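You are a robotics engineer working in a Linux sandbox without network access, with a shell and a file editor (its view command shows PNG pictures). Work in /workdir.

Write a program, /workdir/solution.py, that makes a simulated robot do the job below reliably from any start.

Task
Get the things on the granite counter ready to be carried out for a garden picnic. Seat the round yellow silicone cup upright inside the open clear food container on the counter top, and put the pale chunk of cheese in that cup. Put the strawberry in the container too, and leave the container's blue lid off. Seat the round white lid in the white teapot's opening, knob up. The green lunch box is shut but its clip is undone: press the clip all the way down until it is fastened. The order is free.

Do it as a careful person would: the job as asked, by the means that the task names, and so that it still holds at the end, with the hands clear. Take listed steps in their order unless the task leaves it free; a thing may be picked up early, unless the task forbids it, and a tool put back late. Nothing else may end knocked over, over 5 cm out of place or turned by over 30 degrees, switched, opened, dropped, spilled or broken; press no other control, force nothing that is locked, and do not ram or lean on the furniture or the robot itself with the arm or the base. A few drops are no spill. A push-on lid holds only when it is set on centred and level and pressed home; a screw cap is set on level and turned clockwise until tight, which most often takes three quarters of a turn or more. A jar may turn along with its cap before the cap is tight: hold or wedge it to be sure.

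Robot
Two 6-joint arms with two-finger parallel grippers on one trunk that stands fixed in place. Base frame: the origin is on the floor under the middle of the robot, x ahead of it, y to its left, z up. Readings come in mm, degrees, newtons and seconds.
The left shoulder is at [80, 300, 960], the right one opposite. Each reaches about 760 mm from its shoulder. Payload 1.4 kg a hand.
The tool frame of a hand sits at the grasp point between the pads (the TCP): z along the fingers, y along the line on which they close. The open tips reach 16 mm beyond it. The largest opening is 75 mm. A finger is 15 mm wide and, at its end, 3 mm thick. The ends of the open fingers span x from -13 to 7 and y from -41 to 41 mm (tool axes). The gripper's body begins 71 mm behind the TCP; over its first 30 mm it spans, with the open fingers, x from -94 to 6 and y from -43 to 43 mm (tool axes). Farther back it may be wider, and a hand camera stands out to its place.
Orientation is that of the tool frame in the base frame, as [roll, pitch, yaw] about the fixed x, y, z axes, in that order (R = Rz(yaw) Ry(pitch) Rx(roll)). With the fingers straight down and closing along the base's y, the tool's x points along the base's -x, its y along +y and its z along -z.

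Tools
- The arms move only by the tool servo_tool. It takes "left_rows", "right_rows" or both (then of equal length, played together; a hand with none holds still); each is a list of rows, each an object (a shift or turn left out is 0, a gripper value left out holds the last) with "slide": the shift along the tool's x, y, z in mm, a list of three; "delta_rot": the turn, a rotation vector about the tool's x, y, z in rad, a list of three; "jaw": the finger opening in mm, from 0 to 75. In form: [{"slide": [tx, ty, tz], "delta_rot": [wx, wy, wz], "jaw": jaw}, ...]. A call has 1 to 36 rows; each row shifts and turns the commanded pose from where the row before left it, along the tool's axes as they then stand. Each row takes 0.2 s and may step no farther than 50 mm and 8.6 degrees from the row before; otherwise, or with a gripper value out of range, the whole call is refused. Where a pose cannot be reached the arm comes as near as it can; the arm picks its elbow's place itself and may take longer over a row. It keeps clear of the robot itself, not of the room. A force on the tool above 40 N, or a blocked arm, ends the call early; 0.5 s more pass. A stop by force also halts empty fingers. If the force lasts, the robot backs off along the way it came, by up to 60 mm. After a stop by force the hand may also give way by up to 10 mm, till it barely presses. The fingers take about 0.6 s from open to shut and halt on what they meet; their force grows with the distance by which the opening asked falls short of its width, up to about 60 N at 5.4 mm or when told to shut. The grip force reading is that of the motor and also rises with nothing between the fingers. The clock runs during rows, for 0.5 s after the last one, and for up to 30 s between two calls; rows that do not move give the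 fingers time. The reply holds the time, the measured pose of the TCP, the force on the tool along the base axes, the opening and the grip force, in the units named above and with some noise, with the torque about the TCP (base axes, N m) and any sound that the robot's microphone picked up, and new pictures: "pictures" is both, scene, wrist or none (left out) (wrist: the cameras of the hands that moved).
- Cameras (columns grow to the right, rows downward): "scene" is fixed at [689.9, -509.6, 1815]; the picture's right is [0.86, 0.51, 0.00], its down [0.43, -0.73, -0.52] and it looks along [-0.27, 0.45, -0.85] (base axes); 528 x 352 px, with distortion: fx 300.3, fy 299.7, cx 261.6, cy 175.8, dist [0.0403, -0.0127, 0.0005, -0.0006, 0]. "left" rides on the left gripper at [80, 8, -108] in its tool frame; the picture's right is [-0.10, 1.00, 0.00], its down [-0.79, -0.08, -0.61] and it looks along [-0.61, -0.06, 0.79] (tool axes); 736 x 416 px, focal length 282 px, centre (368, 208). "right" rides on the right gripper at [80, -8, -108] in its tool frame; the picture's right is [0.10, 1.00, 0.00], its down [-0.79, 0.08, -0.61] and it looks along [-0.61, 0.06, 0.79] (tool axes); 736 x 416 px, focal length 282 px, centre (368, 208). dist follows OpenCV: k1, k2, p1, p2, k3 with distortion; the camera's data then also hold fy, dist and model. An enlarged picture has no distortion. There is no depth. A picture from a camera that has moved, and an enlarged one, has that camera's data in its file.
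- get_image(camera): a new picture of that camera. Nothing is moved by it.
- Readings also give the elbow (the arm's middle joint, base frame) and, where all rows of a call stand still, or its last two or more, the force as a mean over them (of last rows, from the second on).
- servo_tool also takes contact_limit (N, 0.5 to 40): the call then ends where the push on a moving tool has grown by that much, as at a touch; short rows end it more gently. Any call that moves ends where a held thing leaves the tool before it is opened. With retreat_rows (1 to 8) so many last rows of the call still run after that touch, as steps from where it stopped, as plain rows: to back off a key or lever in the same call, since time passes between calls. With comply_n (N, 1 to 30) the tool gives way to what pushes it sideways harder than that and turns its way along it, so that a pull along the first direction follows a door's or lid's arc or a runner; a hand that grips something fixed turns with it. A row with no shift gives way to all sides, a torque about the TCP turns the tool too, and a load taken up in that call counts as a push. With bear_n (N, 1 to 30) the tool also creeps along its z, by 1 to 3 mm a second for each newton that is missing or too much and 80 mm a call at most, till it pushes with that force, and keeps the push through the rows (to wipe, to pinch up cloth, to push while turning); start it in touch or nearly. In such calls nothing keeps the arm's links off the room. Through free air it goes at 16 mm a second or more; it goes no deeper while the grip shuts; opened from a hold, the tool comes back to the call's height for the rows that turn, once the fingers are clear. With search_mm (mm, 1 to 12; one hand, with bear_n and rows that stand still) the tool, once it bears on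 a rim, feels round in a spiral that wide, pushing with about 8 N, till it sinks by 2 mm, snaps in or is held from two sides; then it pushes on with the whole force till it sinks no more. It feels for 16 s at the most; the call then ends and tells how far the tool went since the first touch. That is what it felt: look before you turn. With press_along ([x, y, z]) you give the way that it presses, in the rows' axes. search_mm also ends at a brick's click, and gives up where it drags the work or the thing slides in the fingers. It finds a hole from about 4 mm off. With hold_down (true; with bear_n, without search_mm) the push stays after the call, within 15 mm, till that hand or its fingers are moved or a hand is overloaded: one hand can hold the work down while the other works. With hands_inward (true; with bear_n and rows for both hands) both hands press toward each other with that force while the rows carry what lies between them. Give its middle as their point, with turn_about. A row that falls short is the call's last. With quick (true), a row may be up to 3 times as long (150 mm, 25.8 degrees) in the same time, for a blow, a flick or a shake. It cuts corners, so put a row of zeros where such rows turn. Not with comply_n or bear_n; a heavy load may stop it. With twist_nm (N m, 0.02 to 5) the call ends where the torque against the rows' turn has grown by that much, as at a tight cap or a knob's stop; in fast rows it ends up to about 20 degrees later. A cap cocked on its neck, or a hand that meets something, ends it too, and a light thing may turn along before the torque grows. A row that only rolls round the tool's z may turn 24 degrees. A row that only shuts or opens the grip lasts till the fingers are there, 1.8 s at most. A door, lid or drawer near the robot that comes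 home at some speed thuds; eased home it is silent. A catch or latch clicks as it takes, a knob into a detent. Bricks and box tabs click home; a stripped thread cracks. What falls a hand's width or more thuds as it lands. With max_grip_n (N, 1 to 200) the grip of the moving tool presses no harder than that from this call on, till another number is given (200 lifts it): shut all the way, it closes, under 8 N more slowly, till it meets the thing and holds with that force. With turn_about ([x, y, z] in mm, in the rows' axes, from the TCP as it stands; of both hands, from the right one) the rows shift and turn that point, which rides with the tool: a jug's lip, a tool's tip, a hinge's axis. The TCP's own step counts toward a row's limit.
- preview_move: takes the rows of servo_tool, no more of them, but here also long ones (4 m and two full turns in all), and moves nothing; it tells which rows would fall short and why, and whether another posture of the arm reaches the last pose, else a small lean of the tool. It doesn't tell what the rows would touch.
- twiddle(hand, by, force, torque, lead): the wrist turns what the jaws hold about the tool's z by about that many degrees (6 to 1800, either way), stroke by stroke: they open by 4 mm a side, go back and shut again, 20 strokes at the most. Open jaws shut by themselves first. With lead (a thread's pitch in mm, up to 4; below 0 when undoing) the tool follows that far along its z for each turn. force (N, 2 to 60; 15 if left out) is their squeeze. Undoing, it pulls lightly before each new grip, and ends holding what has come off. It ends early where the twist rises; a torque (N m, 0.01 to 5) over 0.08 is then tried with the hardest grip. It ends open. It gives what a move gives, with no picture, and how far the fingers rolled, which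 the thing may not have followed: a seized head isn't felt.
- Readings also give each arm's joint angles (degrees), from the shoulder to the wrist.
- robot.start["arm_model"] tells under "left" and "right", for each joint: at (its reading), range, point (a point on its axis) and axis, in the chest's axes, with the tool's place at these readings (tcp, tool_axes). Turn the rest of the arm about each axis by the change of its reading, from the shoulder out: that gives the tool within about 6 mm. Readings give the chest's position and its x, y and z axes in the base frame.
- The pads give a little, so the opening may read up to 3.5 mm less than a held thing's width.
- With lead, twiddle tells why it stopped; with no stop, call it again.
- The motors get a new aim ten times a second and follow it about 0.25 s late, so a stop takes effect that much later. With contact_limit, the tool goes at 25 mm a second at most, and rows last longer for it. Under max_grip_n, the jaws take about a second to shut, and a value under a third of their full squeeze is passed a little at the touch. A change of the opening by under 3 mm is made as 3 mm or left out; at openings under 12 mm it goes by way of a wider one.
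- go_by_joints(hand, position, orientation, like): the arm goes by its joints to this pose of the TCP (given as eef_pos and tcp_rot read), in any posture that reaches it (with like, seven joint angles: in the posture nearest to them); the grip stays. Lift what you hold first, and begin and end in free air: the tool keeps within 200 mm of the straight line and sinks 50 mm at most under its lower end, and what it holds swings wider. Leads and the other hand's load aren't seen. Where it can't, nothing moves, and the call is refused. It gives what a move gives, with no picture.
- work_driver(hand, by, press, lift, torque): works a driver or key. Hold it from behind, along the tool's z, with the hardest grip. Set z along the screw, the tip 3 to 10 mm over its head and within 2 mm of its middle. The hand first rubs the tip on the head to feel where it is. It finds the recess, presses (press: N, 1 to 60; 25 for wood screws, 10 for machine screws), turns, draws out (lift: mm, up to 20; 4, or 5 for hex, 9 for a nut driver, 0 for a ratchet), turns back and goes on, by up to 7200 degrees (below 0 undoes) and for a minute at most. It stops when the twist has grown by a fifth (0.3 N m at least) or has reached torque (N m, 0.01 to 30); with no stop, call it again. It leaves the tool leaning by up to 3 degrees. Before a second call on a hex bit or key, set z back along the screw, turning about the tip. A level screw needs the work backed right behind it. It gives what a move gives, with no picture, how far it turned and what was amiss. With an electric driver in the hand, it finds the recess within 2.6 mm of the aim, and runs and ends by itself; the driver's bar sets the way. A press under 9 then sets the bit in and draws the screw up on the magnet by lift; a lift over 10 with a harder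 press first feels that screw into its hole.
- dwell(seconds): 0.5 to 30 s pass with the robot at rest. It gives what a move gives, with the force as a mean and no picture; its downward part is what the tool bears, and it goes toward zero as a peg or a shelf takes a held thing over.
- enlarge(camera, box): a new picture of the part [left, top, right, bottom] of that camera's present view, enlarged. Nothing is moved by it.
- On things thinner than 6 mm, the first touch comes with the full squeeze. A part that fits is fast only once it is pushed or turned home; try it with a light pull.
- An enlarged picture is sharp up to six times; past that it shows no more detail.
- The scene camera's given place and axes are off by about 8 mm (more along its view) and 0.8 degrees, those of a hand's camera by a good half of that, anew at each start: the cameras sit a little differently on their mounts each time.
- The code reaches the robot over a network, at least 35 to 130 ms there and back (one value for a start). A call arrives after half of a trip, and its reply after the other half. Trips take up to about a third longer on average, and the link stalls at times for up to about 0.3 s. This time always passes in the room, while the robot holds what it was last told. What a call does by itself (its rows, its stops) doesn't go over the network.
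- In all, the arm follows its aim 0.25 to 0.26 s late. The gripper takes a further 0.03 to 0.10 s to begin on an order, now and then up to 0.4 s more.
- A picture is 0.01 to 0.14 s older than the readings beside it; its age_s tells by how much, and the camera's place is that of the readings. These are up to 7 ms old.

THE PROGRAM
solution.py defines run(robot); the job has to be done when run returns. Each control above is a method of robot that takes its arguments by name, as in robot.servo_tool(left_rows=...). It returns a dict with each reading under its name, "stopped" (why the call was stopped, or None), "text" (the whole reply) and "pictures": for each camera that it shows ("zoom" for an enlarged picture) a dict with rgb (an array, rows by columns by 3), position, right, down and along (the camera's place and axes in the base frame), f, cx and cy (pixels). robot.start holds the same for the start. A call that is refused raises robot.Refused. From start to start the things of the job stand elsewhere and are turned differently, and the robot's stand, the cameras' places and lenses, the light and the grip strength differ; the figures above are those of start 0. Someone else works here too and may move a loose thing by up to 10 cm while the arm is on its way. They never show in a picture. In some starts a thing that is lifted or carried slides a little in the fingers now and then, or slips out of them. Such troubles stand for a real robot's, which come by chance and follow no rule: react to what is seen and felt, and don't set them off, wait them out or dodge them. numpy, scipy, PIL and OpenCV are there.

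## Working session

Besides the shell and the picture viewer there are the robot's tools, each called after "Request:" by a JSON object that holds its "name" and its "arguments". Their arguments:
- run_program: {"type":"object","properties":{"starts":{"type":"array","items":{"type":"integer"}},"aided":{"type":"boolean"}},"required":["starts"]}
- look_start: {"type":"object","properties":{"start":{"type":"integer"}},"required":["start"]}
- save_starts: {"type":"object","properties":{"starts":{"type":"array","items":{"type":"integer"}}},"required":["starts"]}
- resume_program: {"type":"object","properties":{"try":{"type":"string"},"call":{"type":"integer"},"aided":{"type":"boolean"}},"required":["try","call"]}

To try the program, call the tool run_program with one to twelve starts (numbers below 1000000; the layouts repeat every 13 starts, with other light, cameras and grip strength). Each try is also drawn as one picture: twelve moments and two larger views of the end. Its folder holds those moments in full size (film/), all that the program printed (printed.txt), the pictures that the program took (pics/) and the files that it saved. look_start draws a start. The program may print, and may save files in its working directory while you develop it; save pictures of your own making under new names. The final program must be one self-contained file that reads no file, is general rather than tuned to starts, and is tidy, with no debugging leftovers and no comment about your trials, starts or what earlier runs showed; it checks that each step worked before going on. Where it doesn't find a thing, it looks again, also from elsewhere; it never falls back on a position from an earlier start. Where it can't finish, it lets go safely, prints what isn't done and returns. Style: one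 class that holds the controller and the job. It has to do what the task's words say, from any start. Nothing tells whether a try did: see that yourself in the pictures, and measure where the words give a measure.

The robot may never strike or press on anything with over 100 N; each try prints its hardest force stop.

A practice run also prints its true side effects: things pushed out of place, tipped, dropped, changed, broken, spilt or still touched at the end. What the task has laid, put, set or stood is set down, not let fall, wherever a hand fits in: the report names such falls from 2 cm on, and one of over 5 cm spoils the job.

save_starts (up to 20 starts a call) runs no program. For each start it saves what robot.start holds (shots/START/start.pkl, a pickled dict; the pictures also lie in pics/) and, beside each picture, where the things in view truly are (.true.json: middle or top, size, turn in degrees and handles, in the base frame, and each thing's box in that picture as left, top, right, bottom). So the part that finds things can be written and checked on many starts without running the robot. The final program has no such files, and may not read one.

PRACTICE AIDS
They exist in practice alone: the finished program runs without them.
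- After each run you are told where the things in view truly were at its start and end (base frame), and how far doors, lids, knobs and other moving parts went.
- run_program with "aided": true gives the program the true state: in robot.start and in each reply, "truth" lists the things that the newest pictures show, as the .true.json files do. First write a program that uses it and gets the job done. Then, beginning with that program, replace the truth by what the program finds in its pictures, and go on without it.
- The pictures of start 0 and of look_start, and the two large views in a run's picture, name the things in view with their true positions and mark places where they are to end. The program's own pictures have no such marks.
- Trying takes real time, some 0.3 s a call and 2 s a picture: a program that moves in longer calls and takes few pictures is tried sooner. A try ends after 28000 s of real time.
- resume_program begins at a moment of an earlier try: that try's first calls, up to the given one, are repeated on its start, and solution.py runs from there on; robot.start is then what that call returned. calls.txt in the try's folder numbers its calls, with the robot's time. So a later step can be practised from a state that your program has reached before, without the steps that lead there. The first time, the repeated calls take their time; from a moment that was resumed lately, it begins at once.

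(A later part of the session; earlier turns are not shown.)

```bash
cd /workdir && sed -n 1,420p dev/core.py
```

```text
"""Gets the picnic things on the granite counter ready, by sight and touch."""
from contextlib import contextmanager, suppress
from types import SimpleNamespace

import cv2
import numpy as np
from scipy import ndimage, optimize
from scipy.spatial.transform import Rotation

TOP = 914.0                                    # height of the counter top, mm
FLOOR = 4.0                                    # and of the container's floor over it
UP = np.array([0.0, 0.0, 1.0])
SIDE = {'left': 1, 'right': -1}
OTHER = {'left': 'right', 'right': 'left'}

# The arm. Joints, in degrees: swing, shoulder, elbow, wrist pitch, lean, roll.
SHOULDER = {'left': np.array([60.0, 300, 960]), 'right': np.array([60.0, -300, 960])}
HUB, UPPER_ARM, FOREARM, WRIST, ELBOW_SET = 20.0, 264.0, 252.3, 73.8, 13.8
TOOL = np.array([44.1, 0, 166.7])
STIFFNESS = np.array([80, 80, 80, 10, 10, 10])  # of the joints, N m a radian
PLAY = np.array([.13, .04, 0, 0, .05, .03])     # of the joints' gears, degrees either way
PARK = (20, 5, 70, 86, 0, 0)
SURVEY = ((-5, 12, 62, 86, 0, 0), (-30, 15, 52, 86, 0, 0), (-15, 25, 25, 75, 0, 90),
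          (-10, 25, 25, 75, 0, -90), (-25, 32, 42, 80, 0, 0))
# Spread of an arm's errors: joints, base shift, base turn, tool shift, tool turn, sag.
ARM_SPREAD = np.array([1, 1, 1.5, 3, 2, 3, 10, 5, 5, .5, .7, .6, .7, .9, 2.5, .3, .4, 1.3, .7, .7, .7, .4])

# A finger in the tool frame: its thickness along z, and its back edge.
FINGER_Z = np.array([-62, -46, -40, -30, -20, -10, 0, 8, 16.0])
FINGER_THICK = np.array([23.5, 22.6, 20.1, 15.8, 11.5, 7.3, 5.5, 4, 2.5])
BACK_X = np.array([-94, -70, -40, -30, -20, -10, -4.0])
BACK_Z = np.array([-71, -55, -23, -10.9, 1.6, 10.4, 14.9])

# Maps of the counter top: cell to base frame, and size.
FINE, FINE_SIZE = np.array([[1.5, 0, 270], [0, 1.5, -650], [0, 0, 1]]), (480, 868)
COARSE, COARSE_SIZE = np.array([[4.0, 0, 270], [0, 4, -650], [0, 0, 1]]), (180, 326)
CELLS = np.dstack(np.meshgrid(*map(np.arange, COARSE_SIZE))) * COARSE[0, 0] + COARSE[:2, 2]


def turn(axis, degrees):
    """Rotation matrices about one coordinate axis."""
    a = np.radians(np.asarray(degrees, float))
    R = np.zeros(a.shape + (3, 3))
    i, j = (axis + 1) % 3, (axis + 2) % 3
    R[..., axis, axis] = 1
    R[..., i, i] = R[..., j, j] = np.cos(a)
    R[..., j, i] = np.sin(a)
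    R[..., i, j] = -np.sin(a)
    return R


def spin(degrees):
    """Rotation matrices from rotation vectors."""
    return Rotation.from_rotvec(np.array(degrees, float), degrees=True).as_matrix()


def unspin(R):
    return Rotation.from_matrix(R).as_rotvec(degrees=True)


def flip(R):
    return np.swapaxes(R, -1, -2)


def aimed(heading, tilt, roll=0):
    """The tool with its fingers tilted from straight down toward a heading."""
    return turn(2, heading) @ turn(1, 180 - np.asarray(tilt, float)) @ turn(2, roll)


def tilt_of(R):
    return np.degrees(np.arccos(np.clip(-R[..., 2, 2], -1, 1)))


def norm(v):
    return np.linalg.norm(v, axis=-1)


def links(hand, q):
    """Shoulder, elbow, wrist, hand root, and the tool's place and axes."""
    q = np.asarray(q, float)
    swing = turn(2, q[..., 0])
    shoulder = SHOULDER[hand] + swing[..., 0] * HUB
    elbow = shoulder + (swing @ turn(1, q[..., 1]))[..., 2] * UPPER_ARM
    wrist = elbow + (swing @ turn(1, q[..., 1] + q[..., 2] - ELBOW_SET))[..., 2] * FOREARM
    pitched = swing @ turn(1, q[..., 1:4].sum(-1))
    root = wrist + pitched[..., 2] * WRIST
    R = pitched @ turn(0, q[..., 4]) @ turn(2, q[..., 5])
    return shoulder, elbow, wrist, root, root + R @ TOOL, R


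def joints(hand, p, R):
    """The joint angles for a tool pose, and the mm of reach to spare."""
    root = p - R @ TOOL - SHOULDER[hand]
    swing = np.degrees(np.arctan2(root[..., 1], root[..., 0]))
    M = flip(turn(2, swing)) @ R
    lean = -np.degrees(np.arcsin(np.clip(M[..., 1, 2], -1, 1)))
    roll = np.degrees(np.arctan2(M[..., 1, 0], M[..., 1, 1]))
    pitch = (np.arctan2(M[..., 0, 2], M[..., 2, 2]) + 1) % (2 * np.pi) - 1
    out = norm(root[..., :2]) - HUB - WRIST * np.sin(pitch)
    up = root[..., 2] - WRIST * np.cos(pitch)
    span = np.hypot(out, up)
    bend = np.arccos(np.clip((span ** 2 - UPPER_ARM ** 2 - FOREARM ** 2) / (2 * UPPER_ARM * FOREARM), -1, 1))
    shoulder = np.degrees(np.arctan2(out, up) - np.arctan2(FOREARM * np.sin(bend), UPPER_ARM + FOREARM * np.cos(bend)))
    elbow = np.degrees(bend) + ELBOW_SET
    q = np.stack([swing, shoulder, elbow, np.degrees(pitch) - shoulder - elbow, lean, roll], -1)
    return q, UPPER_ARM + FOREARM - span


def bent_pose(hand, q, errors):
    """Where the tool truly is at these joint readings, given the arm's errors."""
    shoulder, elbow, wrist, root, _, R = links(hand, q)
    swing, weight = turn(2, q[..., 0]), root + R @ [30, 0, 70]
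    sag = np.zeros(q.shape)
    for i, (joint, axis, arm) in enumerate(((shoulder, 0, 400), (elbow, 0, 300), (wrist, 0, 120), (root, 1, 40))):
        sag[..., i + 1] = errors[18 + i] * ((weight - joint) * swing[..., axis]).sum(-1) / arm
    p, R = links(hand, q + errors[:6] + sag)[4:]
    base = spin(errors[9:12])
    p = (p + R @ errors[12:15] - SHOULDER[hand]) @ base.T + SHOULDER[hand] + errors[6:9]
    return p, base @ R @ spin(errors[15:18])


def shape(cue, profile, core=(0, 0), wall=0, top=(), extras=(), radius=0, heights=()):
    """A thing whose outside lies `profile` (offset, height) off a rectangle of half sides `core`.

    It holds its hull's points, a table of distances to it and balls (x, y, z, r) for what sticks out.
    `radius` and `heights` tell where its bulk is, `cue` which colour cue shows its outline.
    """
    profile = np.array(profile, float)
    a = np.linspace(0, np.pi / 2, 7 if core[0] else 13)
    hull = np.unique(np.vstack([np.c_[i * (core[0] + r * np.cos(a)), j * (core[1] + r * np.sin(a)), np.full(len(a), z)]
                                for r, z in profile for i in (1, -1) for j in (1, -1)]).round(3), axis=0)
    inside = np.maximum(profile[::-1] - [wall, 0], [0, wall]) if wall else np.reshape(top, (-1, 2))
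    section = np.vstack([[-200, -200], [profile[0, 0], -200], profile, inside])
    section = np.vstack([section, [-200, section[-1, 1]]])
    solid = cv2.fillPoly(np.zeros((640, 640), np.uint8), [((section + 100) * 2).round().astype(np.int32)], 1)
    distance = (ndimage.distance_transform_edt(1 - solid) - ndimage.distance_transform_edt(solid)) / 2
    extras = np.reshape(extras, (-1, 4))
    return SimpleNamespace(cue=cue, hull=hull, core=np.array(core), distance=distance, extras=extras,
                           rough=hull[::len(hull) // 40 + 1], extent=np.r_[norm(hull), norm(extras[:, :3]) + extras[:, 3]].max(),
                           radius=radius, heights=heights, yaws=range(0, 180, 10) if core[0] else (0,))


def distance_to(thing, local):
    """The distance of points, given in a thing's own frame, from that thing."""
    d = abs(local[..., :2]) - thing.core
    offset = norm(np.maximum(d, 0)) + np.minimum(d.max(-1), 0)
    cell = ((np.stack([local[..., 2], offset]) + 100) * 2 + .5).clip(0, 639).astype(int)
    distance = thing.distance[cell[0], cell[1]]
    for ball in thing.extras:
        distance = np.minimum(distance, norm(local - ball[:3]) - ball[3])
    return distance


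def standing(x, y, yaw=0.0, height=0.0):
    """The pose of a thing that stands level: the middle of its foot, its tilts about x and y, and its yaw."""
    return np.array([x, y, TOP + height, 0, 0, yaw])


def axes_of(at):
    return spin(at[..., 3:] * [1, 1, 0]) @ turn(2, at[..., 5])


def pose_of(p, A):
    """The pose of a thing at this place with these axes."""
    axis = np.cross(UP, A[:, 2])
    tilt = axis / (norm(axis) + 1e-9) * np.degrees(np.arctan2(norm(axis), A[2, 2]))
    rest = spin(-tilt) @ A
    return np.r_[p, tilt[:2], np.degrees(np.arctan2(rest[1, 0], rest[0, 0]))]


def placed(points, at):
    """A thing's points when it is at this pose, or at each of these."""
    return points @ flip(axes_of(at)) + at[..., None, :3]


def mapped(H, points):
    w = points @ H[:, :2].T + H[:, 2]
    return w[..., :2] / w[..., 2:]


def project(view, points):
    d = (points - view.p) @ view.C
    return d[..., :2] / np.maximum(d[..., 2:], 1) * view.K[0, 0] + view.K[:2, 2]


def plane_to_picture(view, height=0.0, nudge=None):
    """Homography from a level plane over the counter to the picture."""
    p, C = (view.p, view.C) if nudge is None else (view.p + nudge[:3], spin(nudge[3:]) @ view.C)
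    return view.K @ C.T @ np.array([[1, 0, -p[0]], [0, 1, -p[1]], [0, 0, TOP + height - p[2]]])


def sample(image, pixels):
    u = pixels.astype(np.float32)
    return cv2.remap(image, u[..., 0], u[..., 1], cv2.INTER_LINEAR)


def blur(image, sigma):
    return cv2.GaussianBlur(image.astype(np.float32), (0, 0), sigma)


def ramp(values, low, high):
    return np.clip((values - low) / (high - low), 0, 1).astype(np.float32)


THINGS = {
    'box': shape('green', [(10, 0), (14.5, 6.3), (14.5, 69.3), (12.7, 73.3)], core=(90.3, 54.4), radius=85, heights=(25, 60),
                 extras=[(x, y, 62, 14) for x in (-14, 0, 14) for y in (76, 92)] + [(x, 72, 48, 10) for x in (40, 60, 80)]),
    'cup': shape('yellow', [(21.4, 0), (33.8, 30.5)], wall=2, radius=26, heights=(12, 22)),
    'berry': shape('red', [(14 * np.sin(a), 11.7 - 11.7 * np.cos(a)) for a in np.linspace(.2, 2.94, 8)],
                   extras=[(0, 0, 18, 11)], radius=11, heights=(12,)),
    'cheese': shape('pale', [(1, 0), (2, 2), (2, 24), (1, 26)], core=(17, 14), radius=17, heights=(13,)),
    'teapot': shape('cool', [(45.4, 0), (52.9, 10), (60.7, 25), (67.9, 40), (71, 55), (70.2, 70), (66.3, 85), (63.3, 95),
                             (58.9, 104), (50, 111), (41.8, 117.8)], radius=55, heights=(25, 55, 85),
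                    extras=[(x, 0, z, r) for x, z, r in (
                        (88, 98, 9), (98, 95, 9), (106, 89, 9), (113, 80, 9), (116, 70, 9), (114, 60, 9), (108, 50, 9),
                        (91, 35, 9), (-90, 52, 17), (-99, 62, 14), (-104, 75, 12), (-108, 87, 11), (-116, 101, 9), (-124, 115, 8))]),
    'lid': shape('cool', [(37, 0), (43.8, 8.5), (42.8, 10.5), (30, 18), (12, 24)], radius=36, heights=(13,),
                 top=[(6, 26), (6, 30), (10, 33), (10, 37), (6, 40)]),
    'container': shape('cool', [(22, 0), (29, 50), (29, 57.5)], core=(34.5, 22.3), wall=3, radius=45, heights=(12, 45)),
}


def pinches(depth, *sites):
    """Tool poses in a thing's frame that close on sites (spot, normal, width), the tips so deep under the spot."""
    z = np.linspace(16, -60, 153)
    outline = np.r_[np.c_[0 * z + 6.5, 0 * z, z], np.c_[np.interp(z, BACK_Z, BACK_X), 0 * z, z], np.linspace([6.5, 0, 16], [-4, 0, 16], 22)]
    found = []
    for spot, normal, width in sites:
        normal = normal / norm(normal)
        down = normal * normal[2] - UP
        down /= norm(down)
        for angle in range(0, 86, 5):
            along, _, deep = turn(1, -angle) @ outline.T
            section = along[abs(deep - deep.max() + depth) < .5]
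            middle = [min((section.min() + section.max()) / 2, section.min() + 10), 0, deep.max() - depth]
            for y in (normal, -normal):
                R = np.c_[np.cross(y, down), y, down]
                found.append((spot - R @ middle, R @ turn(1, -angle), -down, width))
    p, R, out, width = map(np.array, zip(*found))
    return SimpleNamespace(p=p, R=R, out=out, width=width)


def handling(pinch, squeeze, wide, narrow, host=None, rest=0, spots=None, lean=0, over=0):
    """How a thing is moved: its pinches, their force and the jaws' play before and after them.

    It belongs in `host`, `rest` mm over its foot. It is carried `over` mm above that foot, and may be let go
    within the bounds `spots` of the host's frame, leaning by up to `lean` degrees.
    """
    return SimpleNamespace(**locals())


HANDLING = {
    'lid': handling(pinches(7, ([0, 0, 35], [0, 1, 0], 20)), 30, 24, 14,
                    'teapot', 109, ((0, 0), (0, 0), (110.5, 110.5)), 0, 135),
    'berry': handling(pinches(7, ([0, 0, 13], [0, 1, 0], 28)), 0, 24, 4,
                      'container', FLOOR, ((-40, 40), (-28, 28), (6, 18)), 10, 76),
    'cup': handling(pinches(12, ([32.8, 0, 30.5], [.93, 0, -.37], 3)), 8, 22, 10,
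                    'container', FLOOR, ((-23, 23), (-11, 11), (10.5, 16)), 5, 78),
    'cheese': handling(pinches(9, ([0, 0, 17], [0, 1, 0], 32), ([0, 0, 17], [1, 0, 0], 38)), 2.5, 24, 5,
                       'cup', 18, ((-2, 2), (-2, 2), (19, 27)), 10, 73),
    'container': handling(pinches(18, *[([x, 50 * s, 57.5], [0, s, -.1], 3) for x in (-22, 0, 22) for s in (1, -1)],
                                  *[([62 * s, 0, 57.5], [s, 0, -.1], 3) for s in (1, -1)]), 20, 22, 12)}


class Trouble(Exception):
    """Something is not as the plan needs it."""


class Picnic:
    """The controller of both arms and the job."""

    def __init__(self, robot):
        self.robot = robot
        self.reply = robot.start
        self.errors = {hand: np.zeros(len(ARM_SPREAD)) for hand in SIDE}
        self.lag = {hand: np.zeros(6) for hand in SIDE}
        self.fixes = {hand: [] for hand in SIDE}
        self.mount = {}
        self.white = {}
        self.texture = np.zeros(FINE_SIZE[::-1], np.float32)
        self.cover = np.zeros(FINE_SIZE[::-1], np.float32)
        self.edge = None
        self.at = {}
        self.doubted = set()
        self.held = None
        self.home = None
        self.clicks = 0
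        self.firmness = 27
        self.chance = np.random.default_rng(0)

    # ---------------------------------------------------------------- moving

    def reading(self, hand):
        """The tool's pose as the motors tell it."""
        roll, pitch, yaw = self.reply[hand + '_tcp_rot']
        return np.array(self.reply[hand + '_eef_pos'], float), turn(2, yaw) @ turn(1, pitch) @ turn(0, roll)

    def posture(self, hand):
        return joints(hand, *self.reading(hand))[0]

    def gap(self, hand):
        return self.reply[hand + '_finger_gap']

    def pose(self, hand):
        """The tool's true pose."""
        return bent_pose(hand, self.posture(hand) - self.lag[hand], self.errors[hand])

    def order_for(self, hand, p, R):
        """The pose to ask for so that the tool truly gets to (p, R)."""
        ask_p, ask_R = p, R
        for _ in range(3):
            q = joints(hand, ask_p, ask_R)[0]
            plain_p, plain_R = links(hand, q)[4:]
            true_p, true_R = bent_pose(hand, q, self.errors[hand])
            ask_p, ask_R = p + plain_p - true_p, R @ flip(true_R) @ plain_R
        return ask_p, ask_R

    def play(self, hand, rows, **options):
        """Send rows; tells whether they ran to their end."""
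        for i in range(0, len(rows), 36):
            q = self.posture(hand)
            self.reply = self.robot.servo_tool(**{hand + '_rows': rows[i:i + 36]}, **options)
            self.lag[hand] = np.clip(self.lag[hand] + self.posture(hand) - q, -PLAY, PLAY)
            self.clicks += any(line.startswith('heard') and 'click' in line for line in self.reply['text'].splitlines())
            stop = self.reply['stopped']
            if stop and ('left the tool' not in stop or self.held and not self.feels_held()):
                raise Trouble(stop)
            if stop or 'out of reach' in self.reply['text']:
                return False
        return True

    @staticmethod
    def rows(places, axes, jaw=None):
        """The steps from each of these poses to the next."""
        rows = [{'slide': (R0.T @ (p - p0)).tolist(), 'delta_rot': np.radians(unspin(R0.T @ R)).tolist()}
                for p0, R0, p, R in zip(places, axes, places[1:], axes[1:])]
        if jaw is not None:
            rows[0]['jaw'] = float(jaw)
        return rows

    def follow(self, hand, places, axes, jaw=None):
        """Take the tool from where it is read through these poses, and let it come to rest."""
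        p, R = self.reading(hand)
        return self.play(hand, self.rows([p, *places], [R, *axes], jaw) + [{}] * min(len(places) // 3, 4))

    def line(self, hand, p, R=None, step=20):
        """Move straight to a true pose."""
        for _ in range(3):
            p0, R0 = self.pose(hand)
            w = np.zeros(3) if R is None else unspin(R0.T @ R)
            count = int(max(norm(p - p0) / step, norm(w) / 5)) + 1
            t = np.arange(1, count + 1)[:, None] / count
            if self.follow(hand, *self.order_for(hand, p0 + (p - p0) * t, R0 @ spin(w * t))):
                break

    def reach(self, hand, p, R, within):
        """Move by the joints to a true pose, and mend what their friction leaves of the way."""
        for _ in range(2):
            here, axes = self.pose(hand)
            if norm(here - p) > 8 or norm(unspin(axes.T @ R)) > 2:
                self.swing(hand, self.slack(hand, p, R)[0], 18)
        if self.mend(hand, p, within) > within + 8:
            raise Trouble('the hand did not get to its place')

    def mend(self, hand, p, within, give=np.inf):
        """Bring the tool to a true place with the wrist at rest; gives how far off it stays.

        Where it stays `give` mm behind on its way down, something bears it, and the push is taken back.
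        """
        behind = []
        for i in range(12):
            way = p - self.pose(hand)[0]
            if norm(way * [1, 1, .6]) < within * (1 + i / 12):
                break
            if sum(behind[1:]) > give:
                self.shift(hand, sum(behind) * UP, 2)
                break
            self.shift(hand, way, 3)
            behind.append(self.pose(hand)[0][2] - p[2])
        return norm(p - self.pose(hand)[0])

    def lift(self, hand, way):
        """Raise the tool by the swing and the shoulder alone, so that it does not stray as the other joints reverse."""
        p = self.pose(hand)[0] + way
        for _ in range(3):
            way = p - self.pose(hand)[0]
            if way[2] > 6:
                self.shift(hand, way, 2)

    def shift(self, hand, way, count):
        """Ask so many of the first joints for a short move of the tool."""
        q = self.posture(hand)
        p = bent_pose(hand, q + .1 * np.eye(count + 1, 6, -1), self.errors[hand])[0]
        J = (p[1:] - p[0]) / .1
        q[:count] += np.linalg.solve(J @ J.T + .3 * np.eye(count), J @ way)
        self.swing(hand, q, 6 if way[2] < 0 else 12)

    @staticmethod
    def between(hand, q0, q1, step=32):
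        """Postures from q0 to q1 in steps that one row can make."""
        p, R = links(hand, np.linspace(q0, q1, 21))[4:]
        count = 20 * max(norm(np.diff(p, axis=0)).max(), norm(unspin(flip(R[:-1]) @ R[1:])).max() * 4.6) / step
        return np.linspace(q0, q1, int(count) + 2)[1:]

    def swing(self, hand, q, step=32, jaw=None):
        """Move by the joints to a posture."""
        return self.follow(hand, *links(hand, self.between(hand, self.posture(hand), q, step))[4:], jaw)

    def jaws(self, hand, opening, **options):
        return self.play(hand, [{'jaw': float(opening)}, {}, {}, {}], **options)

    @staticmethod
    def mirrored(hand, q):
        s = SIDE[hand]
        return np.array(q, float) * [s, 1, 1, 1, s, s]

    # -------------------------------------------------------------- planning

    def slack(self, hand, p, R):
        """The postures for true poses, and how far (mm or degrees) they are from the arm's limits."""
```

```bash
cd /workdir && sed -n 420,830p dev/core.py
```

```text
        """The postures for true poses, and how far (mm or degrees) they are from the arm's limits."""
        q, spare = joints(hand, *self.order_for(hand, p, R))
        limits = np.stack([spare - 6, 88 - abs(q[..., 3]), 85 - abs(q[..., 4]), 116 - abs(q[..., 5]), 160 - q[..., 2], q[..., 1] + 40])
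        return q, limits.min(0)

    def hand_balls(self, hand):
        """Points in the tool frame that outline the shut fingers, and balls (x, y, z, r) that fill the rest of the hand."""
        z = np.r_[16:-40:-4, -40:-63:-7]
        thick, back = np.interp(z, FINGER_Z, FINGER_THICK), np.interp(z, BACK_Z, BACK_X)
        fingers = np.vstack([np.c_[x, side * (y + .01), z] for side in (1, -1)
                             for x, y in ((6.5 + 0 * z, 0 * z), (6.5 + 0 * z, thick), (back, 0 * z), (back, thick / 2 + 1.5))])
        origin, C = self.mount[hand]
        camera = (origin + [80, 8 * SIDE[hand], -108]) / 2 - 15 * C[:, 2]
        body = [(x, y, z, 14) for x in (-6, -30, -55, -80) for y in (-31, 0, 31) for z in (-72, -92)]
        body += [(-44, 0, z, 36) for z in (-125, -150, -175)]
        body += [(*camera + C @ [x, y, z], 3) for x in (-12, 12) for y in (-12, 12) for z in (-12, 0, 12)]
        body += [(*(camera * t + np.array([0, 0, -115]) * (1 - t)), 8) for t in (0, .2, .4, .6)]
        return fingers, np.array(body)

    def room(self, points, skip=()):
        """The distance of points from the counter, the cabinet over it and the things."""
        ahead, over = self.edge - points[..., 0], points[..., 2] - TOP
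        room = np.hypot(np.maximum(ahead, 0), np.maximum(over, 0)) + np.minimum(np.maximum(ahead, over), 0)
        room = np.minimum(room + 30 * ('counter' in skip), np.maximum(ahead + 280, 430 - over))
        for name, at in self.at.items():
            if name not in skip:
                offset = points - at[:3]
                near = np.einsum('...i,...i', offset, offset) < (THINGS[name].extent + 60) ** 2
                room[near] = np.minimum(room[near], distance_to(THINGS[name], offset[near] @ axes_of(at)))
        return room

    def clearance(self, hand, p, R, gap, gripped=()):
        """How far the fingers, and how far the rest of the arm, keep off everything at true poses."""
        fingers, body = self.hand_balls(hand)
        _, elbow, wrist = links(hand, joints(hand, p, R)[0])[:3]
        arm = wrist[..., None, :] + (elbow - wrist)[..., None, :] * np.linspace(0, .8, 6)[:, None]
        spread = np.sign(fingers[:, 1:2]) * (R[..., 1] * np.reshape(gap, (-1, 1)) / 2).reshape(p.shape)[..., None, :]
        near = self.room(fingers @ flip(R) + p[..., None, :] + spread, gripped).min(-1)
        far = (self.room(body[:, :3] @ flip(R) + p[..., None, :]) - body[:, 3]).min(-1)
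        return near, np.minimum(far, self.room(arm).min(-1) - 42)

    def risk(self, hand, p, R, gap, out, gripped):
        """How tight it is for the hand to be at these poses and to leave them along `out`."""
        q, slack = self.slack(hand, p, R)
        risk = np.where(slack > 0, 6 * np.exp(-slack.clip(0) / 6) + (q[:, 4] / 60) ** 2 + (q[:, 5] / 120) ** 2, np.inf)
        risk += (tilt_of(R) / 70 - .3) ** 2
        for height in (0, 25):
            within = np.flatnonzero(risk < 100)
            for i in np.array_split(within, len(within) // 1000 + 1):
                if len(i):
                    fingers, body = self.clearance(hand, p[i] + height * out[i], R[i], gap[i], (gripped, 'counter'))
                    risk[i] += (8 * np.exp(-fingers / 2.5) + 8 * np.exp(-body / 6)) / (1 + height / 10)
        return risk

    def stances(self, hand, name, pinch, poses, play):
        """The tool's poses for each pinch of a thing at each of these poses, and their risks."""
        A = axes_of(poses)
        p, R, out = placed(pinch.p, poses), A[:, None] @ pinch.R, pinch.out @ flip(A)
        gap = np.tile(pinch.width + play, len(A))
        risk = self.risk(hand, p.reshape(-1, 3), R.reshape(-1, 3, 3), gap, out.reshape(-1, 3), name)
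        return SimpleNamespace(p=p, R=R, out=out, risk=risk.reshape(len(A), -1))

    def own_risk(self, name, poses):
        """How near a thing comes to the others on its way down to these poses."""
        points = placed(THINGS[name].rough, poses)
        room = np.minimum(*(self.room(points + height * UP, (name, 'counter')).min(1) for height in (8, 18)))
        return 6 * np.exp(-room / 2.5)

    def raised(self, hand, p, R, height, back=0.0, lean=45):
        """A pose so much higher and back along the fingers, tilted (by `lean` at most) or drawn in as the reach needs it."""
        p = p + height * UP - back * R[:, 2]
        outward = np.r_[(p - SHOULDER[hand])[:2], 0]
        outward /= norm(outward)
        extra, inward = (g.ravel() for g in np.meshgrid(np.arange(0, lean + 1, 1.5), np.arange(0, 181, 10)))
        places, axes = p - inward[:, None] * outward, spin(extra[:, None] * np.cross(outward, UP)) @ R
        slack = self.slack(hand, places, axes)[1]
        best = np.argmin(extra + inward + 100 * np.maximum(5 - slack, 0))
        return places[best], axes[best]

    def nodded(self, hand, p, R, height):
        """The pose so much higher from which the shoulder alone brings the tool down to the given one."""
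        q = self.slack(hand, p, R)[0]
        q[1] -= np.degrees(height / (norm((p - SHOULDER[hand])[:2]) - HUB))
        return bent_pose(hand, q, self.errors[hand])

    def hover(self, hand, p, R, height):
        """A pose over and before the given one from which the camera sees both the work and the granite."""
        axis = np.cross(UP, R[:, 2])
        axis /= norm(axis) + 1e-9
        back = np.clip(2.5 * (tilt_of(R) - 30), 0, 50) * np.cross(axis, UP)
        return self.raised(hand, p - back, spin(max(tilt_of(R) - 42, 0) * axis) @ R, height, lean=3)

    def sighted(self, hand):
        """Whether the hand points down enough for its camera to see the counter."""
        return tilt_of(self.pose(hand)[1]) < 62

    def way_to(self, hand, q, gap):
        """The postures along the first of some ways to q that keeps well clear of everything."""
        q0 = self.posture(hand)
        ends = [bent_pose(hand, end, self.errors[hand]) for end in (q0, q)]
        ways = [[q]]
        for height in (30, 60, 110, 170):
            first, last = (self.slack(hand, *self.raised(hand, *end, height, height / 4))[0] for end in ends)
            ways += [[first, q], [last, q], [first, last, q]]
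        ways.append([first, np.r_[first[0], -5, 70, 80, 0, first[5] / 2], np.r_[last[0], -5, 70, 80, 0, last[5] / 2], last, q])
        tried = []
        for way in ways:
            path = np.vstack([self.between(hand, a, b) for a, b in zip([q0] + way, way)])
            p, R = bent_pose(hand, np.vstack([q0, path]), self.errors[hand])
            room = np.minimum(*self.clearance(hand, p, R, gap))
            if self.held and self.held.hand == hand:
                load = THINGS[self.held.name].rough @ self.held.axes.T + self.held.place
                room = np.minimum(room, self.room(load @ flip(R) + p[:, None]).min(1))
            wanted = np.minimum(25, np.minimum(room[0] + norm(p - p[0]) / 5, room[-1] + norm(p - p[-1]) / 5) - 3)
            tried.append(((wanted - room).max(), path))
            if tried[-1][0] <= 0:
                break
        return min(tried, key=lambda way: way[0])[1]

    def travel(self, hand, q, jaw=None):
        """Go to a posture round all that is in the way."""
        for _ in range(2):
            if self.follow(hand, *links(hand, self.way_to(hand, q, max(self.gap(hand), jaw or 0)))[4:], jaw=jaw):
                return
        raise Trouble('the arm did not get to its place')

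    def park(self, hand):
        if abs(self.posture(hand) - self.mirrored(hand, PARK)).max() > 12:
            self.travel(hand, self.mirrored(hand, PARK))

    def go(self, hand, p, R, jaw=None):
        """Travel to a true pose, with the other arm out of the way."""
        self.park(OTHER[hand])
        self.travel(hand, self.slack(hand, p, R)[0], jaw)

    def vantage(self, target, distance, steep, used=()):
        """A hand, a free pose from which its camera sees a spot, and its heading there, unlike those used."""
        heading, dip, away, roll = (g.ravel() for g in np.meshgrid(
            np.arange(-105, 106, 15), steep + np.arange(-20, 11, 5), distance * np.array([.8, 1, 1.25]), np.arange(-105, 106, 15)))
        gaze = aimed(heading, 90 - dip, roll)
        R = gaze @ turn(1, 20)
        cost = ((dip - steep) / 10) ** 2 + (5 * np.log(away / distance)) ** 2 + 10 * (dip < 5)
        for other in used:
            cost += 8 * np.exp(-((heading - other) / 40) ** 2)
        choices = []
        for hand in SIDE:
            p = target - away[:, None] * gaze[:, :, 2] - R @ self.mount[hand][0]
            q, slack = self.slack(hand, p, R)
            own = cost + (norm(q - self.posture(hand)) / 130) ** 2 + 4 * np.exp(-slack.clip(-50) / 5) + 1e3 * (p[:, 0] < 250)
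            best = np.argsort(own)[:200]
            room = np.minimum(*self.clearance(hand, p[best], R[best], self.gap(hand)))
            own[best] += np.maximum(25 - room, 0) + 30 * bool(self.held and self.held.hand == hand)
            i = best[own[best].argmin()]
            choices.append((own[i], hand, p[i], R[i], heading[i]))
        return min(choices, key=lambda choice: choice[0])[1:]

    # ------------------------------------------------- knowing where the hands are

    def snap(self, hand):
        return self.robot.get_image(camera=hand)['pictures'][hand]

    def calibrate(self, hand, shots):
        """Find the camera's seat on the hand from the fingers' edges in (picture, opening) shots."""
        picture = shots[0][0]
        C = spin(unspin(self.reading(hand)[1].T @ np.c_[picture['right'], picture['down'], picture['along']]))
        origin, centre = np.array([80, 8 * SIDE[hand], -108.0]), np.array([picture['cx'], picture['cy']]) - .5

        def pixels(points, shift, twist=(0, 0, 0)):
            d = ((points - origin) @ C - shift) @ spin(twist)
            return d[..., :2] / d[..., 2:] * picture['f'] + centre

        z, x = np.linspace(14, -45, 30), np.linspace(-4, -40, 20)
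        outlines = []
        for shot, gap in shots:
            outer = np.c_[np.full(30, 6.3), gap / 2 + np.interp(z, FINGER_Z, FINGER_THICK), z]
            inner = np.c_[x, gap / 2 - .7 - .052 * x, np.interp(x, BACK_X, BACK_Z)]
            tip = np.array([[6.5, gap / 2 + .8, 16], [6.5, gap / 2 + 1.2, 16]])
            points, normals = [], []
            for side in (1, -1):
                for curve, outward in ((outer, side), (inner, -side), (tip, 0)):
                    points.append(curve * [1, side, 1])
                    n = np.gradient(pixels(points[-1], 0), axis=0)[:, ::-1] * [1, -1]
                    normals.append(n / norm(n)[:, None] * np.sign(n[:, :1]) * outward if outward else [[0, -1]] * 2)
            outlines.append((np.vstack(points), np.vstack(normals), blur(np.sqrt(shot['rgb'].max(2) * 1.0), .7)))
        across = np.arange(-12, 12.1, .6)
        shifts = np.stack(np.meshgrid(across, across, np.arange(-24, 25, 1.5)), -1).reshape(-1, 41, 1, 3)
        scores = np.zeros(shifts.shape[:2])
        for points, n, grey in outlines:
            u = pixels(points[::2], shifts).reshape(len(shifts), -1, 2)
            step = 2 * np.tile(n[::2], (41, 1))
            scores += np.clip(sample(grey, u + step) - sample(grey, u - step), -1, 2).reshape(len(shifts), 41, -1).mean(2)
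        seat = np.r_[shifts.reshape(-1, 3)[scores.argmax()], 0, 0, 0]
        for reach in (4, 2, 2):
            t, seen = np.arange(-reach, reach + .01, .1), []
            for points, n, grey in outlines:
                u = pixels(points, seat[:3], seat[3:])[:, None] + n[:, None] * t[:, None]
                rise = sample(grey ** 2, u + .7 * n[:, None]) - sample(grey ** 2, u - .7 * n[:, None])
                i = rise.argmax(1)
                ok = (rise.max(1) > 8) & (i > 0) & (i < len(t) - 1)
                seen.append((points[ok], u[ok, i[ok]], n[ok]))
            points, u, n = map(np.vstack, zip(*seen))
            seat = optimize.least_squares(
                lambda s: np.r_[((pixels(points, s[:3], s[3:]) - u) * n).sum(1), s[:3] / 8, s[3:] / .6],
                seat, loss='soft_l1', f_scale=.4).x
        self.mount[hand] = origin + C @ seat[:3], C @ spin(seat[3:])

    def view_of(self, hand, picture):
        """A hand camera's picture with the camera's likely pose and the hand masked out."""
        p, R = self.pose(hand)
        origin, C = self.mount[hand]
        K = np.array([[picture['f'], 0, picture['cx'] - .5], [0, picture['f'], picture['cy'] - .5], [0, 0, 1]])
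        view = SimpleNamespace(hand=hand, q=self.posture(hand) - self.lag[hand], rgb=picture['rgb'], K=K,
                               p=p + R @ origin, C=R @ C, sure=False)
        g = self.gap(hand) / 2
        finger = np.array([[7, g - 1, 17], [7, g + 3, 17], [-5, g - 1, 16], [7, g + 24, -46], [7, g + 24, -62],
                           [-40, g + 24, -62], [-70, g, -55], [-22, g - 1, 2], [7, g, -62]])
        body = np.array([[7, -50, -53], [7, 50, -53], [-60, 50, -110], [-60, -50, -110]])
        free = np.full(view.rgb.shape[:2], 255, np.uint8)
        for part in (finger, finger * [1, -1, 1], body):
            cv2.fillConvexPoly(free, cv2.convexHull(project(view, part @ R.T + p).astype(np.int32)), 0)
        view.free = cv2.erode(free, np.ones((5, 5), np.uint8))
        view.grey = np.log(view.rgb.mean(2, dtype=np.float32) + 10)
        return view

    @staticmethod
    def flatten(view, image, grid, size, height=0.0):
        """A picture drawn as a map of a level plane, and the mm that one of its pixels covers there."""
        H = plane_to_picture(view, height) @ grid
        flat = cv2.warpPerspective(image, H, size, flags=cv2.WARP_INVERSE_MAP | cv2.INTER_LINEAR,
                                   borderMode=cv2.BORDER_REPLICATE)
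        free = cv2.warpPerspective(view.free, H, size, flags=cv2.WARP_INVERSE_MAP) > 0
        dx = (grid[0, 0] * np.arange(size[0]) + grid[0, 2] - view.p[0]).astype(np.float32)
        dy = (grid[1, 1] * np.arange(size[1]) + grid[1, 2] - view.p[1]).astype(np.float32)[:, None]
        drop = max(view.p[2] - TOP - height, 1e-3)
        depth = dx * view.C[0, 2] + dy * view.C[1, 2] - drop * view.C[2, 2]
        grain = depth * np.sqrt(dx * dx + dy * dy + drop ** 2) / drop / view.K[0, 0]
        return flat, np.where(free & (depth > 20), grain, 1e6)

    def speckle(self, view):
        """The granite's pattern as this view shows it from above, and its weight."""
        flat, grain = self.flatten(view, view.grey, FINE, FINE_SIZE)
        flat = blur(flat, .7) - blur(flat, 4)
        usable = grain < 5
        return (flat / (np.sqrt(blur(flat * flat, 5)) + .02) * usable).astype(np.float32), \
            (usable / (1 + grain ** 2)).astype(np.float32)

    @staticmethod
    def match(first, second, search, most=150):
        """Places on two maps of the granite that show the same spot."""
        half, s = 12, int(search / FINE[0, 0])
        shared = ((first[1] > 0) & (second[1] > 0)).astype(np.uint8)
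        shared = cv2.erode(shared, np.ones((2 * half + 1,) * 2, np.uint8), borderValue=0)
        step = int(np.clip(np.sqrt(shared.sum() / most), 7, 20))
        padded, found = np.pad(second[0], s), []
        for j, i in np.argwhere(shared[::step, ::step]) * step:
            c = cv2.matchTemplate(padded[j - half:j + half + 2 * s + 1, i - half:i + half + 2 * s + 1],
                                  first[0][j - half:j + half + 1, i - half:i + half + 1], cv2.TM_CCOEFF_NORMED)
            _, best, _, (x, y) = cv2.minMaxLoc(c)
            if best > .5 and 0 < x < 2 * s and 0 < y < 2 * s:
                peak_x, peak_y = 2 * best - c[y, x - 1] - c[y, x + 1], 2 * best - c[y - 1, x] - c[y + 1, x]
                if min(peak_x, peak_y) > .04:
                    found.append([i, j, i + x - s + (c[y, x + 1] - c[y, x - 1]) / 2 / peak_x,
                                  j + y - s + (c[y + 1, x] - c[y - 1, x]) / 2 / peak_y])
        if len(found) < 10:
            return None
        a, b = mapped(FINE, np.array(found)[:, :2]), mapped(FINE, np.array(found)[:, 2:])
        H, agree = cv2.findHomography(a, b, cv2.RANSAC, 2.5, maxIters=5000)
        return None if H is None or agree.sum() < 10 else (a[agree[:, 0] > 0], b[agree[:, 0] > 0])

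    def knit(self, views):
        """Move the views' poses till all of them show one and the same counter top."""
        expected = [(view.p, view.C) for view in views]
        pull = np.array([1 / 8] * 3 + [1 / 3] * 3) ** 2
        for search in (60, 25, 5):
            maps, ties = [self.speckle(view) for view in views], []
            for i in range(len(views)):
                for j in range(i):
                    pair = self.match(maps[i], maps[j], search)
                    if pair:
                        ties.append((i, j, mapped(plane_to_picture(views[i]), pair[0]),
                                     mapped(plane_to_picture(views[j]), pair[1])))
            for slack in (5, 5, 5, 1, 1, 1):
                Hs = [[plane_to_picture(view, 0, nudge) for nudge in np.vstack([np.zeros(6), np.eye(6) * .01])]
                      for view in views]
                A = np.diag(np.tile(pull, len(views)))
                b = -np.concatenate([pull * np.r_[view.p - p, unspin(view.C @ C.T)] for view, (p, C) in zip(views, expected)])
                for i, j, u, w in ties:
                    steps = [Hs[j][0] @ np.linalg.inv(H) for H in Hs[i]] + [H @ np.linalg.inv(Hs[i][0]) for H in Hs[j][1:]]
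                    miss = np.array([np.c_[mapped(H, u) - w, mapped(np.linalg.inv(H), w) - u] for H in steps])
                    miss /= 1.5 * np.sqrt(1 + (norm(miss[0])[:, None] / slack) ** 2)
                    J = (miss[1:] - miss[0]).reshape(12, -1) / .01
                    own = np.r_[6 * i:6 * i + 6, 6 * j:6 * j + 6]
                    A[np.ix_(own, own)] += J @ J.T
                    b[own] -= J @ miss[0].ravel()
                for view, nudge in zip(views, np.linalg.solve(A, b).reshape(-1, 6)):
                    view.p, view.C = view.p + nudge[:3], spin(nudge[3:]) @ view.C
        for k, view in enumerate(views):
            view.granite = np.vstack([np.zeros((0, 2))] + [tie[2 + tie[:2].index(k)] for tie in ties if k in tie[:2]])
            view.sure = len(view.granite) >= 40
            view.doubt = np.diag([.3] * 3 + [.08] * 3) ** 2

    def arm_misfit(self, hand, errors, fixes, scale=1.0):
        """How far the camera poses that were seen lie from those of the arm's model."""
        p, R = bent_pose(hand, np.array([fix.q for fix in fixes]), errors)
        origin, C = self.mount[hand]
        pivot = np.array([500, 0, TOP])
        seen = (np.array([fix.p for fix in fixes]) - pivot) * scale + pivot
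        miss = np.c_[p + R @ origin - seen, unspin(R @ C @ flip(np.array([fix.C for fix in fixes])))]
        return np.r_[np.concatenate([fix.weight @ m for fix, m in zip(fixes, miss)]), errors / ARM_SPREAD]

    @staticmethod
    def weighed(view, roughness):
        doubt = view.doubt + np.diag([roughness] * 3 + [roughness / 4] * 3) ** 2
        return SimpleNamespace(q=view.q, p=view.p, C=view.C, doubt=view.doubt,
                               weight=np.linalg.inv(np.linalg.cholesky(doubt)))

    def map_counter(self, views):
        """From the survey's views: the granite's map, the arms' errors and the counter's front edge."""
        self.knit(views)
        views = [view for view in views if view.sure]
        for hand in SIDE:
            self.fixes[hand] = [self.weighed(view, .7) for view in views if view.hand == hand]
            if len(self.fixes[hand]) < 2:
                raise Trouble('the counter top was not recognised')
        n = len(ARM_SPREAD)
        x = optimize.least_squares(
            lambda x: np.r_[self.arm_misfit('left', x[:n], self.fixes['left'], 1 + x[-1] / 100),
                            self.arm_misfit('right', x[n:-1], self.fixes['right'], 1 + x[-1] / 100), x[-1] / .5],
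            np.zeros(2 * n + 1)).x
        self.errors = {'left': x[:n], 'right': x[n:-1]}
        for item in views + self.fixes['left'] + self.fixes['right']:
            item.p = item.p + (item.p - [500, 0, TOP]) * x[-1] / 100
        maps = [self.speckle(view) for view in views]
        agree, count = 0, 1e-6
        for i, (pattern, weight) in enumerate(maps):
            self.add_to_map(pattern, weight)
            for other, other_weight in maps[:i]:
                agree = agree + (pattern * other * weight * other_weight).sum(0)
                count = count + (weight * other_weight).sum(0)
        agree = agree / (count + 1)
        self.edge = FINE[0, 2] + FINE[0, 0] * np.argmin(np.cumsum(agree[:240] - np.percentile(agree[:300], 80) / 2))
        for view in views:
            self.add_cues(view)
        return views

    def add_to_map(self, pattern, weight):
        weight = np.minimum(weight, .5) ** 2
        self.texture = (self.texture * self.cover + pattern * weight) / (self.cover + weight + 1e-9)
        self.cover = self.cover + weight

    def register(self, view):
        """Fix a view's pose against the granite's map."""
        p0, C0 = view.p, view.C
        cover = self.cover * (FINE[0, 0] * np.arange(FINE_SIZE[0]) + FINE[0, 2] > self.edge)
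        for rise in (0, -8, 8, -16):
            view.p, view.C = p0 + rise * UP, C0
            for search, least in ((45, 10), (12, 15), (5, 20)):
                pair = self.match(self.speckle(view), (self.texture, cover), search, 400)
                if pair is None or len(pair[0]) < least:
                    break
                view.granite = mapped(plane_to_picture(view), pair[0])
                view.p, view.C = p0, C0
                fit = optimize.least_squares(
                    lambda x: np.r_[(mapped(np.linalg.inv(plane_to_picture(view, 0, x)), view.granite) - pair[1]).ravel() / .6,
                                    x[:3] / 5, x[3:] / 1.5], np.zeros(6), loss='soft_l1')
                view.p, view.C = p0 + fit.x[:3], spin(fit.x[3:]) @ C0
            else:
                if norm(fit.x[:3]) < 30 and norm(fit.x[3:]) < 6:
                    view.doubt, view.sure = 2 * np.linalg.inv(fit.jac.T @ fit.jac), True
                    return
        view.p, view.C = p0, C0

    def look(self, hand):
        """Take a picture, and learn from it where the hand truly is; if that is far off, it may still be settling."""
        for again in (False, True):
            view = self.view_of(hand, self.snap(hand))
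            expected = view.p
            if view.p[2] > TOP + 25:
                self.register(view)
            if again or norm(view.p - expected) < 4:
                break
            self.play(hand, [{}] * 6)
        if view.sure:
            fixes = self.fixes[hand][-24:] + [self.weighed(view, .1)]
            self.errors[hand] = optimize.least_squares(lambda x: self.arm_misfit(hand, x, fixes), self.errors[hand]).x
            self.fixes[hand].append(self.weighed(view, .7))
        self.add_cues(view)
        return view

    # -------------------------------------------------------- finding the things

    def add_cues(self, view):
        """Colour cues against the granite's own colour, and where each thing's colour shows."""
        if view.sure:
            self.white[view.hand] = np.median(sample(np.log(blur(view.rgb, 4) + 8), view.granite[None, :3000])[0], 0)
        level = np.log(blur(view.rgb, .7) + 8) - self.white[view.hand]
        r, g, b = np.moveaxis(np.exp(level), 2, 0)
        warm, gold, light = level[..., 0] - level[..., 1], level[..., 1] - level[..., 2], level.mean(2)
        pale, cool = gold - 1.15 * warm, -warm - gold
        if view.sure:
            cool = cool - self.light_on_granite(view, cool)
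        view.cues = {'cool': cool / .15, 'pale': ramp(pale, -.3, .25) * 2.75 - 1.25 * ramp(pale, .4, .7),
                     'yellow': ramp(gold - abs(warm - .2), .2, 1) + ramp(r + g - 2 * b, -.5, .6), 'red': warm / .7,
                     'green': (2.15 * g - b - 1.15 * r) / .55}
        coloured = cv2.morphologyEx(((abs(pale) > .13) | (cool > .45)).astype(np.uint8), cv2.MORPH_OPEN, np.ones((2, 2)))
        leafy = ((warm < -.08) & (gold > .2)).astype(np.uint8)
        view.clear = {cue: view.free for cue in view.cues}
        for cue, other in (('cool', coloured), ('red', leafy)):
            view.clear[cue] = view.free * (1 - cv2.dilate(other, np.ones((3, 3))))
        grey = ramp(cool, .03, .13) * (1 - coloured)
        view.shows = {
```

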